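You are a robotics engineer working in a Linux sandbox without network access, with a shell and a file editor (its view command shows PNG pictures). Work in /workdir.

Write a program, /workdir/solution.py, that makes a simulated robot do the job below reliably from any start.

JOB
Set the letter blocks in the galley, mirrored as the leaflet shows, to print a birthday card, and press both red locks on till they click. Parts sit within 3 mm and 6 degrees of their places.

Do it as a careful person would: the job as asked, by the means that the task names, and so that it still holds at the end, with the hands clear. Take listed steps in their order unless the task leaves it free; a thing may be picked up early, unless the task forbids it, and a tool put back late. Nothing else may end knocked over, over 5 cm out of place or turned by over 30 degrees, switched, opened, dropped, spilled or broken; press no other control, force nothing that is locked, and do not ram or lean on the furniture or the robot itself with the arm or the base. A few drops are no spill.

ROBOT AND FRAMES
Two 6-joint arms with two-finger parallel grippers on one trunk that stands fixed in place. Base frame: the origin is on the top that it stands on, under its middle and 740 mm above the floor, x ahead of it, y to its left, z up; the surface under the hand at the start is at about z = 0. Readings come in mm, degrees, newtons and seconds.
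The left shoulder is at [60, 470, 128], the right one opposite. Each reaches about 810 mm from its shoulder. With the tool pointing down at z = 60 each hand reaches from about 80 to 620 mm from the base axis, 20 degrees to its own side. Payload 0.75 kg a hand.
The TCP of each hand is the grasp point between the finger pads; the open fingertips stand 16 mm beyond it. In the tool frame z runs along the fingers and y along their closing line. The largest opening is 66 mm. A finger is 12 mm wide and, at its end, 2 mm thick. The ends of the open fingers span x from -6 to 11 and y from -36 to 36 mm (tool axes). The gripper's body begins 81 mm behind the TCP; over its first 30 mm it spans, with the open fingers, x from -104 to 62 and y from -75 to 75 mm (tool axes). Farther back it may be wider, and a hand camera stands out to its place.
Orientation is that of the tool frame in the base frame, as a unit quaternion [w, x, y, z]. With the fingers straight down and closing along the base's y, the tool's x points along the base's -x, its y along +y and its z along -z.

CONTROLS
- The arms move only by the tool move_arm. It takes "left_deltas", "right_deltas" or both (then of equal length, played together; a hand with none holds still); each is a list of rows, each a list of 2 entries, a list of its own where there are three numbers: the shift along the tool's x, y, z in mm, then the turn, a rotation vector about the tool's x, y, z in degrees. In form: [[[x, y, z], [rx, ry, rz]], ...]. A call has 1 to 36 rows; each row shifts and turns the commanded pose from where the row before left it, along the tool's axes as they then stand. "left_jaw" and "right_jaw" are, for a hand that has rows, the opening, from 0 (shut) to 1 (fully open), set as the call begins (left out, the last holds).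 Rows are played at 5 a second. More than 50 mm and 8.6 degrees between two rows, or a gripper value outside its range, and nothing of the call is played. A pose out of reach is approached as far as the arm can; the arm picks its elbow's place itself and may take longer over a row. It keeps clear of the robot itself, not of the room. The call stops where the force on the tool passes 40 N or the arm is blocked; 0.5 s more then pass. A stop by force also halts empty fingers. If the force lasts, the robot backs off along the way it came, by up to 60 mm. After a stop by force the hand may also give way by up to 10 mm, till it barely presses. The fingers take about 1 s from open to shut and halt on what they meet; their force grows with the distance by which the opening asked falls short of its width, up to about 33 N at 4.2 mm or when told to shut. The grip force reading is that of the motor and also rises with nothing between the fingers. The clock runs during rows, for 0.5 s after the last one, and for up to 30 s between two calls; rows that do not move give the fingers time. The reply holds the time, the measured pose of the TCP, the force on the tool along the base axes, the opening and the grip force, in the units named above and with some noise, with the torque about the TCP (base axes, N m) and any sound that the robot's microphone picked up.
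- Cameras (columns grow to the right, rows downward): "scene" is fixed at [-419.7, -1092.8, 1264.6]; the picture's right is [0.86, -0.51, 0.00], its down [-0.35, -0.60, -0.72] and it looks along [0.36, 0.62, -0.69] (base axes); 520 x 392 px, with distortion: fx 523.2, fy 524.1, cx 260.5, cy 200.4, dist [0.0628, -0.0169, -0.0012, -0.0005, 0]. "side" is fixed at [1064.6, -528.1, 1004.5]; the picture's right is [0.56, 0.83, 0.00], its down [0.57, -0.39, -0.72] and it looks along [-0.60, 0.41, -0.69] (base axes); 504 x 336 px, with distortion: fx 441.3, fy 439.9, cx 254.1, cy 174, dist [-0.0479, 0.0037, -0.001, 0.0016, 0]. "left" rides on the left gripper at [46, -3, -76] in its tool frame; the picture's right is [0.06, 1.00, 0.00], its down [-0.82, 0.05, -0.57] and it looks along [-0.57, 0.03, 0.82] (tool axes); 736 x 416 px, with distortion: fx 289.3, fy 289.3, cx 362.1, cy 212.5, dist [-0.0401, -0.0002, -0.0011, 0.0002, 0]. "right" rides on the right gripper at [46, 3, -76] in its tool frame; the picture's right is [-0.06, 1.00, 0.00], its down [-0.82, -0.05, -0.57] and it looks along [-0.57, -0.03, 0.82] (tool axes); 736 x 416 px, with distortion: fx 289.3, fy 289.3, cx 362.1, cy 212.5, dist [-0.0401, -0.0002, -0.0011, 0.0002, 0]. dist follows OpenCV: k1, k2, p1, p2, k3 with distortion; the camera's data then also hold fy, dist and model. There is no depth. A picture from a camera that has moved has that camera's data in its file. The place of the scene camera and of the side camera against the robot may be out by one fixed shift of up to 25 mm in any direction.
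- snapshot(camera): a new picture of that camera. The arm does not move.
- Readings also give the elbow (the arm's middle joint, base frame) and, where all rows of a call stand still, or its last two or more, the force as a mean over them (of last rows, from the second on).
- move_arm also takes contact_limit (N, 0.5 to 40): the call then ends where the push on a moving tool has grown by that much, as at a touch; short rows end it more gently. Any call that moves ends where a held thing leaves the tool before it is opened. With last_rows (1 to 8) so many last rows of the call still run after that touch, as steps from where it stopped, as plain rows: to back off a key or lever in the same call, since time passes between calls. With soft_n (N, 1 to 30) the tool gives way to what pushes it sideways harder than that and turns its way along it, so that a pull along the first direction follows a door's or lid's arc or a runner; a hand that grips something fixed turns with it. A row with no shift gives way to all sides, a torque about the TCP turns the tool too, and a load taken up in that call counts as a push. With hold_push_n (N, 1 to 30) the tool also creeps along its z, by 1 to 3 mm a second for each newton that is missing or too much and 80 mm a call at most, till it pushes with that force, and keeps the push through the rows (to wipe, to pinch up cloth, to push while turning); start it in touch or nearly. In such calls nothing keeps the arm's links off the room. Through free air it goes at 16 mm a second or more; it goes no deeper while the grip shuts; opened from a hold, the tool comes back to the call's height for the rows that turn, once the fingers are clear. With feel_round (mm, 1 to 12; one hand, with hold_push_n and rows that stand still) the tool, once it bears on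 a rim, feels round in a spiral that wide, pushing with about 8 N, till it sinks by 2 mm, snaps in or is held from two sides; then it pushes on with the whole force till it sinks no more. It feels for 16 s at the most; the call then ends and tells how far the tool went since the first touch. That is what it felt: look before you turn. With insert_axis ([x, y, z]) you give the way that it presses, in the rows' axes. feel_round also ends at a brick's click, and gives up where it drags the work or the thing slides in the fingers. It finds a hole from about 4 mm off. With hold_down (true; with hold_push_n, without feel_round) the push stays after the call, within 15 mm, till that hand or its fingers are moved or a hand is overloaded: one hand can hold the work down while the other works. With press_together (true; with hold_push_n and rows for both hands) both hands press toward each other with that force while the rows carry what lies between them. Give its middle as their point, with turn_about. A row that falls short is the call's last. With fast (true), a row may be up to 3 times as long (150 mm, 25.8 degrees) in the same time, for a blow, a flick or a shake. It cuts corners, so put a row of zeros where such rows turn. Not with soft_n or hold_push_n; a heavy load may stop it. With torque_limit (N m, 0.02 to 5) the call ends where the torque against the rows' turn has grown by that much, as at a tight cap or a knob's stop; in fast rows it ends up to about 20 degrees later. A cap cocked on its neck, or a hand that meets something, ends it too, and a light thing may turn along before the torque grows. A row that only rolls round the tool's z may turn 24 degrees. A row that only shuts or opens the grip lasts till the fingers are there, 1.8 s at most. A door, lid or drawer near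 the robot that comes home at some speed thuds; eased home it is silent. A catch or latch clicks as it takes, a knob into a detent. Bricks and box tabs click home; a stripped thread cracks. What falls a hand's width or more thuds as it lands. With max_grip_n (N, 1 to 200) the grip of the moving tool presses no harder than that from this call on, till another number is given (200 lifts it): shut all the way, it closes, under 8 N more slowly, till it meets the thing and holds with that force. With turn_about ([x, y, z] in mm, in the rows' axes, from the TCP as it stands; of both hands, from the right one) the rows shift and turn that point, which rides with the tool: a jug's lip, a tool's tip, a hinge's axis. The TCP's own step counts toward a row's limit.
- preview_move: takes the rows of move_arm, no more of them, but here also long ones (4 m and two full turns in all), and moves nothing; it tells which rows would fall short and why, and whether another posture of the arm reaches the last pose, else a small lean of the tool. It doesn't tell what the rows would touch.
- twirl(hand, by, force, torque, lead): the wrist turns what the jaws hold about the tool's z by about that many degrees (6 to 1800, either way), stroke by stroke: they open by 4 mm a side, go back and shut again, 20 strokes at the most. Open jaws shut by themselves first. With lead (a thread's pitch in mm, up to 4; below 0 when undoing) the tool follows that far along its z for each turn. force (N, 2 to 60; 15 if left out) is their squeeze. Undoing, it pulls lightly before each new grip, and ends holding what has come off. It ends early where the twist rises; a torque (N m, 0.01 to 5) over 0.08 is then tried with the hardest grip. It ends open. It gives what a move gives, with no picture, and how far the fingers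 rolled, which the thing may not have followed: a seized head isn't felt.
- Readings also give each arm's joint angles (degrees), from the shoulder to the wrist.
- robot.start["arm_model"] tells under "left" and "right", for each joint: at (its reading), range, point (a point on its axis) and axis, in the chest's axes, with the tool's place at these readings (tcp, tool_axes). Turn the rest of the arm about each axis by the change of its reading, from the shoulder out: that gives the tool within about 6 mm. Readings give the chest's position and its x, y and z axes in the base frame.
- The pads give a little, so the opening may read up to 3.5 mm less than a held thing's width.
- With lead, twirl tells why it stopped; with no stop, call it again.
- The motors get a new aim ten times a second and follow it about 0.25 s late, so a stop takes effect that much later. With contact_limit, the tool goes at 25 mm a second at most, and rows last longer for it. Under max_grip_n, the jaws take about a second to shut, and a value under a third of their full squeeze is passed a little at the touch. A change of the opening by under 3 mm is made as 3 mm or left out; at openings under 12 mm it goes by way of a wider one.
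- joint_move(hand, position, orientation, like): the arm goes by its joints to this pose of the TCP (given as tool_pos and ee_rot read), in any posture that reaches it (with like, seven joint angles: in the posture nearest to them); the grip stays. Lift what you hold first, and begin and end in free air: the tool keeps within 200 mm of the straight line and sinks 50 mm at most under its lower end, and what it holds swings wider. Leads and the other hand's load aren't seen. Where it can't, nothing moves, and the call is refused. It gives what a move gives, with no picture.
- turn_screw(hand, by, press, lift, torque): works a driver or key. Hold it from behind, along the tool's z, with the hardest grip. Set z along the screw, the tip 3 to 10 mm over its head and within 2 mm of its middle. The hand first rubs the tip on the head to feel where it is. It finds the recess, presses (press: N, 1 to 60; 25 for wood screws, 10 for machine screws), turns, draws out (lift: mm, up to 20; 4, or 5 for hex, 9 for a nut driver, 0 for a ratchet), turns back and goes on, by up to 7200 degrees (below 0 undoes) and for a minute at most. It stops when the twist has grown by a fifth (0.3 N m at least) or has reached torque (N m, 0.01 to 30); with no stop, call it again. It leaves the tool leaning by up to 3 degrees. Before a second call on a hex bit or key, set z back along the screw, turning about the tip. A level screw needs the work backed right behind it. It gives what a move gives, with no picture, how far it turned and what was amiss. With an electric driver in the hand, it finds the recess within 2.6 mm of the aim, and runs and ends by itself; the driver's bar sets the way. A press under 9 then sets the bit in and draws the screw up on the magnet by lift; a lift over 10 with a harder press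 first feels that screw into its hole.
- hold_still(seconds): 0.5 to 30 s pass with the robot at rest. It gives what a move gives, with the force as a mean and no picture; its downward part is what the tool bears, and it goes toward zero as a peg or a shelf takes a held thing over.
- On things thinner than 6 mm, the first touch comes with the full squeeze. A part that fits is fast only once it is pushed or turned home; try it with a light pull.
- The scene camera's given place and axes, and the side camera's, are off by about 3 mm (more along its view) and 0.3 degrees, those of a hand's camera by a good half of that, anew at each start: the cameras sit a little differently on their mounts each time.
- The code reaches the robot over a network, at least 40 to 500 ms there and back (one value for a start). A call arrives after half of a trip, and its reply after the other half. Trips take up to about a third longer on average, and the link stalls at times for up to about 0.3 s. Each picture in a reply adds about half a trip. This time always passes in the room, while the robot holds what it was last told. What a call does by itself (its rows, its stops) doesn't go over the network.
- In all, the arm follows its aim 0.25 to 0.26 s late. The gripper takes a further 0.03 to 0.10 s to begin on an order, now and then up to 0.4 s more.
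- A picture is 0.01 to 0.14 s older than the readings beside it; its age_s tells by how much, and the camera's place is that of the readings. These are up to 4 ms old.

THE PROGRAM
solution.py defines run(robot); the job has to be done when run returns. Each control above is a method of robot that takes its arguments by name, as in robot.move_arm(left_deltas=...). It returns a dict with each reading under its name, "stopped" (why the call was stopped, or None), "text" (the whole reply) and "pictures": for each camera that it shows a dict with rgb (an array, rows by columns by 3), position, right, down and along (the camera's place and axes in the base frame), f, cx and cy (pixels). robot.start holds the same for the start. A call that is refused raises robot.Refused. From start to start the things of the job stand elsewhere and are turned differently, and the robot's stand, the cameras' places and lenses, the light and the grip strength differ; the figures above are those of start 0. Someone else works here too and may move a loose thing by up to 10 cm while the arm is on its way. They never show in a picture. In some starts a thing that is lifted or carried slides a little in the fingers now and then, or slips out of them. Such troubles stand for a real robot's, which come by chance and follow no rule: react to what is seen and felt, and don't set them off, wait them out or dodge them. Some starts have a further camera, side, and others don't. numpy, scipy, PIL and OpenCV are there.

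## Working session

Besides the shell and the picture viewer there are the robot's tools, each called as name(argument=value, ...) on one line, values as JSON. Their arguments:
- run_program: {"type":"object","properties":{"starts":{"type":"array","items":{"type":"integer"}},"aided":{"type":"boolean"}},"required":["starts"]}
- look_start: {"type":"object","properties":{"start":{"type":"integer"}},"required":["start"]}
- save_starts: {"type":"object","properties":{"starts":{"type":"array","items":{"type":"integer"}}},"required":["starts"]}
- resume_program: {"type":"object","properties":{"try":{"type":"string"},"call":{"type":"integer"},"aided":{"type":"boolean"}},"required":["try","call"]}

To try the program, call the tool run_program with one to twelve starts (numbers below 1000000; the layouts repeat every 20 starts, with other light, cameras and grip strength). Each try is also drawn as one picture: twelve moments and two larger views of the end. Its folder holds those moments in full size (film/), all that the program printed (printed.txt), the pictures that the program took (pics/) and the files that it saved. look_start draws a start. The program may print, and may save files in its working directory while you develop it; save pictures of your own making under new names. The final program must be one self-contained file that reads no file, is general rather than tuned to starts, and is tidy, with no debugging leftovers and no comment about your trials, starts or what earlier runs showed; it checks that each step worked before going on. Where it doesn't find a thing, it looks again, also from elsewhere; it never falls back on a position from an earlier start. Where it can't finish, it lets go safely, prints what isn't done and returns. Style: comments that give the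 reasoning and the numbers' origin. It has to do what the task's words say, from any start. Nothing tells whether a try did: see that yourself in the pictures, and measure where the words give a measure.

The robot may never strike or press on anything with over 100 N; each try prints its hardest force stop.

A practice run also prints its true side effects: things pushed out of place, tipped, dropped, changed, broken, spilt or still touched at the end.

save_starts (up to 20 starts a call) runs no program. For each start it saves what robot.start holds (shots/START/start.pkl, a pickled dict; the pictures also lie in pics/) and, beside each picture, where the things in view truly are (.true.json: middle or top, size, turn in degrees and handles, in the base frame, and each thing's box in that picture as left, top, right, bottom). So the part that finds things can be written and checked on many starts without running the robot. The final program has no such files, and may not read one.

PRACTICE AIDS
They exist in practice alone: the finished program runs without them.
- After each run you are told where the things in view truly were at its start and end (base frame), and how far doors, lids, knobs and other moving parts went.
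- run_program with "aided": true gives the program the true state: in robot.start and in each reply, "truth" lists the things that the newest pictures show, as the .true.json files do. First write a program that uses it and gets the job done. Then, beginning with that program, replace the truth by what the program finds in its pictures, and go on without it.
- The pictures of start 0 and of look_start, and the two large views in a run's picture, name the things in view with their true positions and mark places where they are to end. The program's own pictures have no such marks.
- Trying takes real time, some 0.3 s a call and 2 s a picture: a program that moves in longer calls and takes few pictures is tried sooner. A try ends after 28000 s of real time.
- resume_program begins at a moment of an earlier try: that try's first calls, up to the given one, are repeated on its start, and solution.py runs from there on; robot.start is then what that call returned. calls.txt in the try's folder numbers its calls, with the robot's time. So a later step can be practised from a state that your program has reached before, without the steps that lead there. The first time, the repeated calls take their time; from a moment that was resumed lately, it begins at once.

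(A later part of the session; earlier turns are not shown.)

View /workdir/runs/031_start51241/film.png

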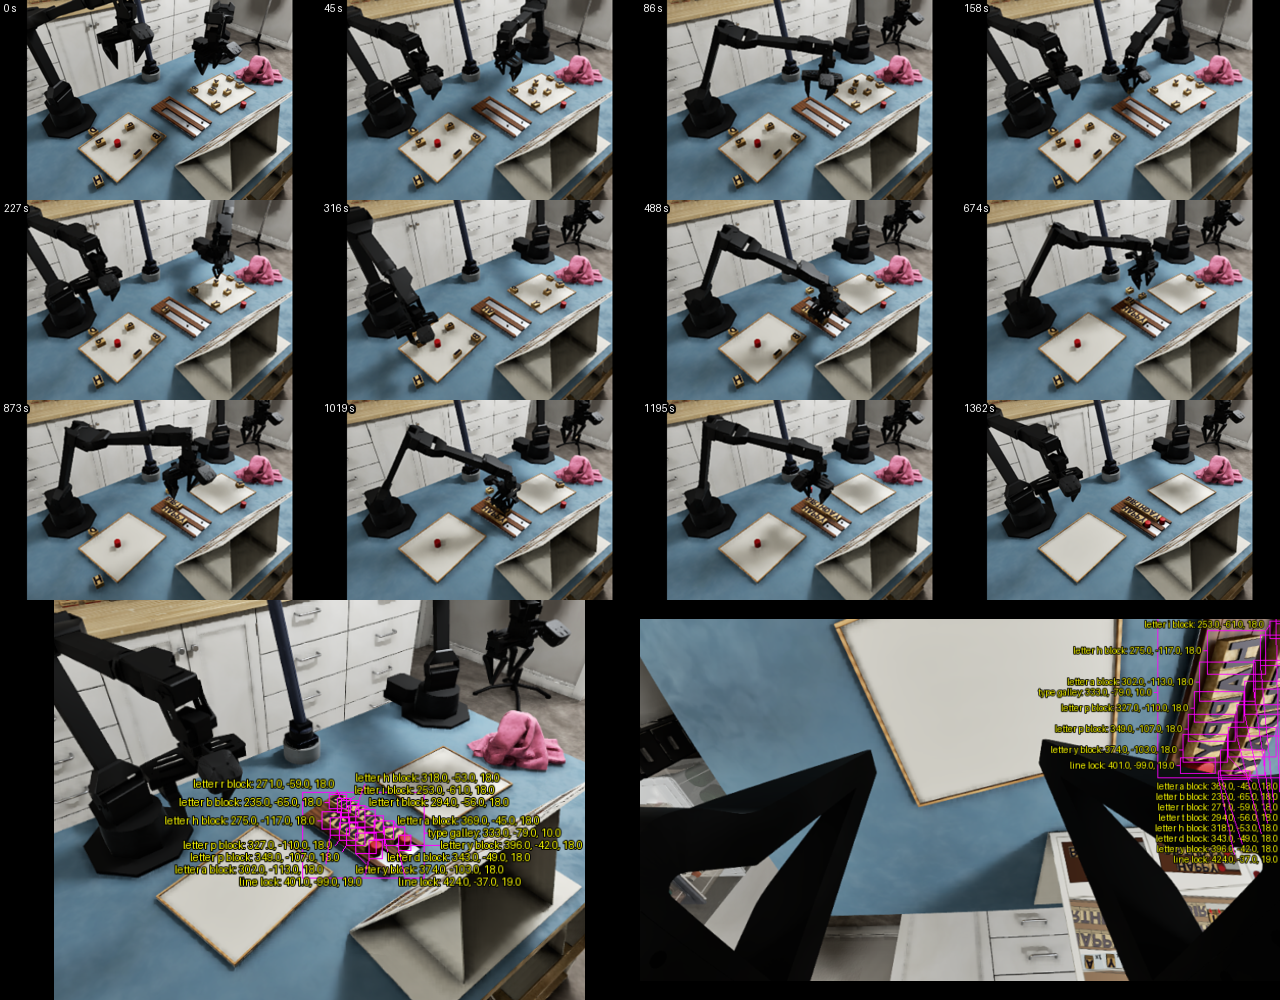

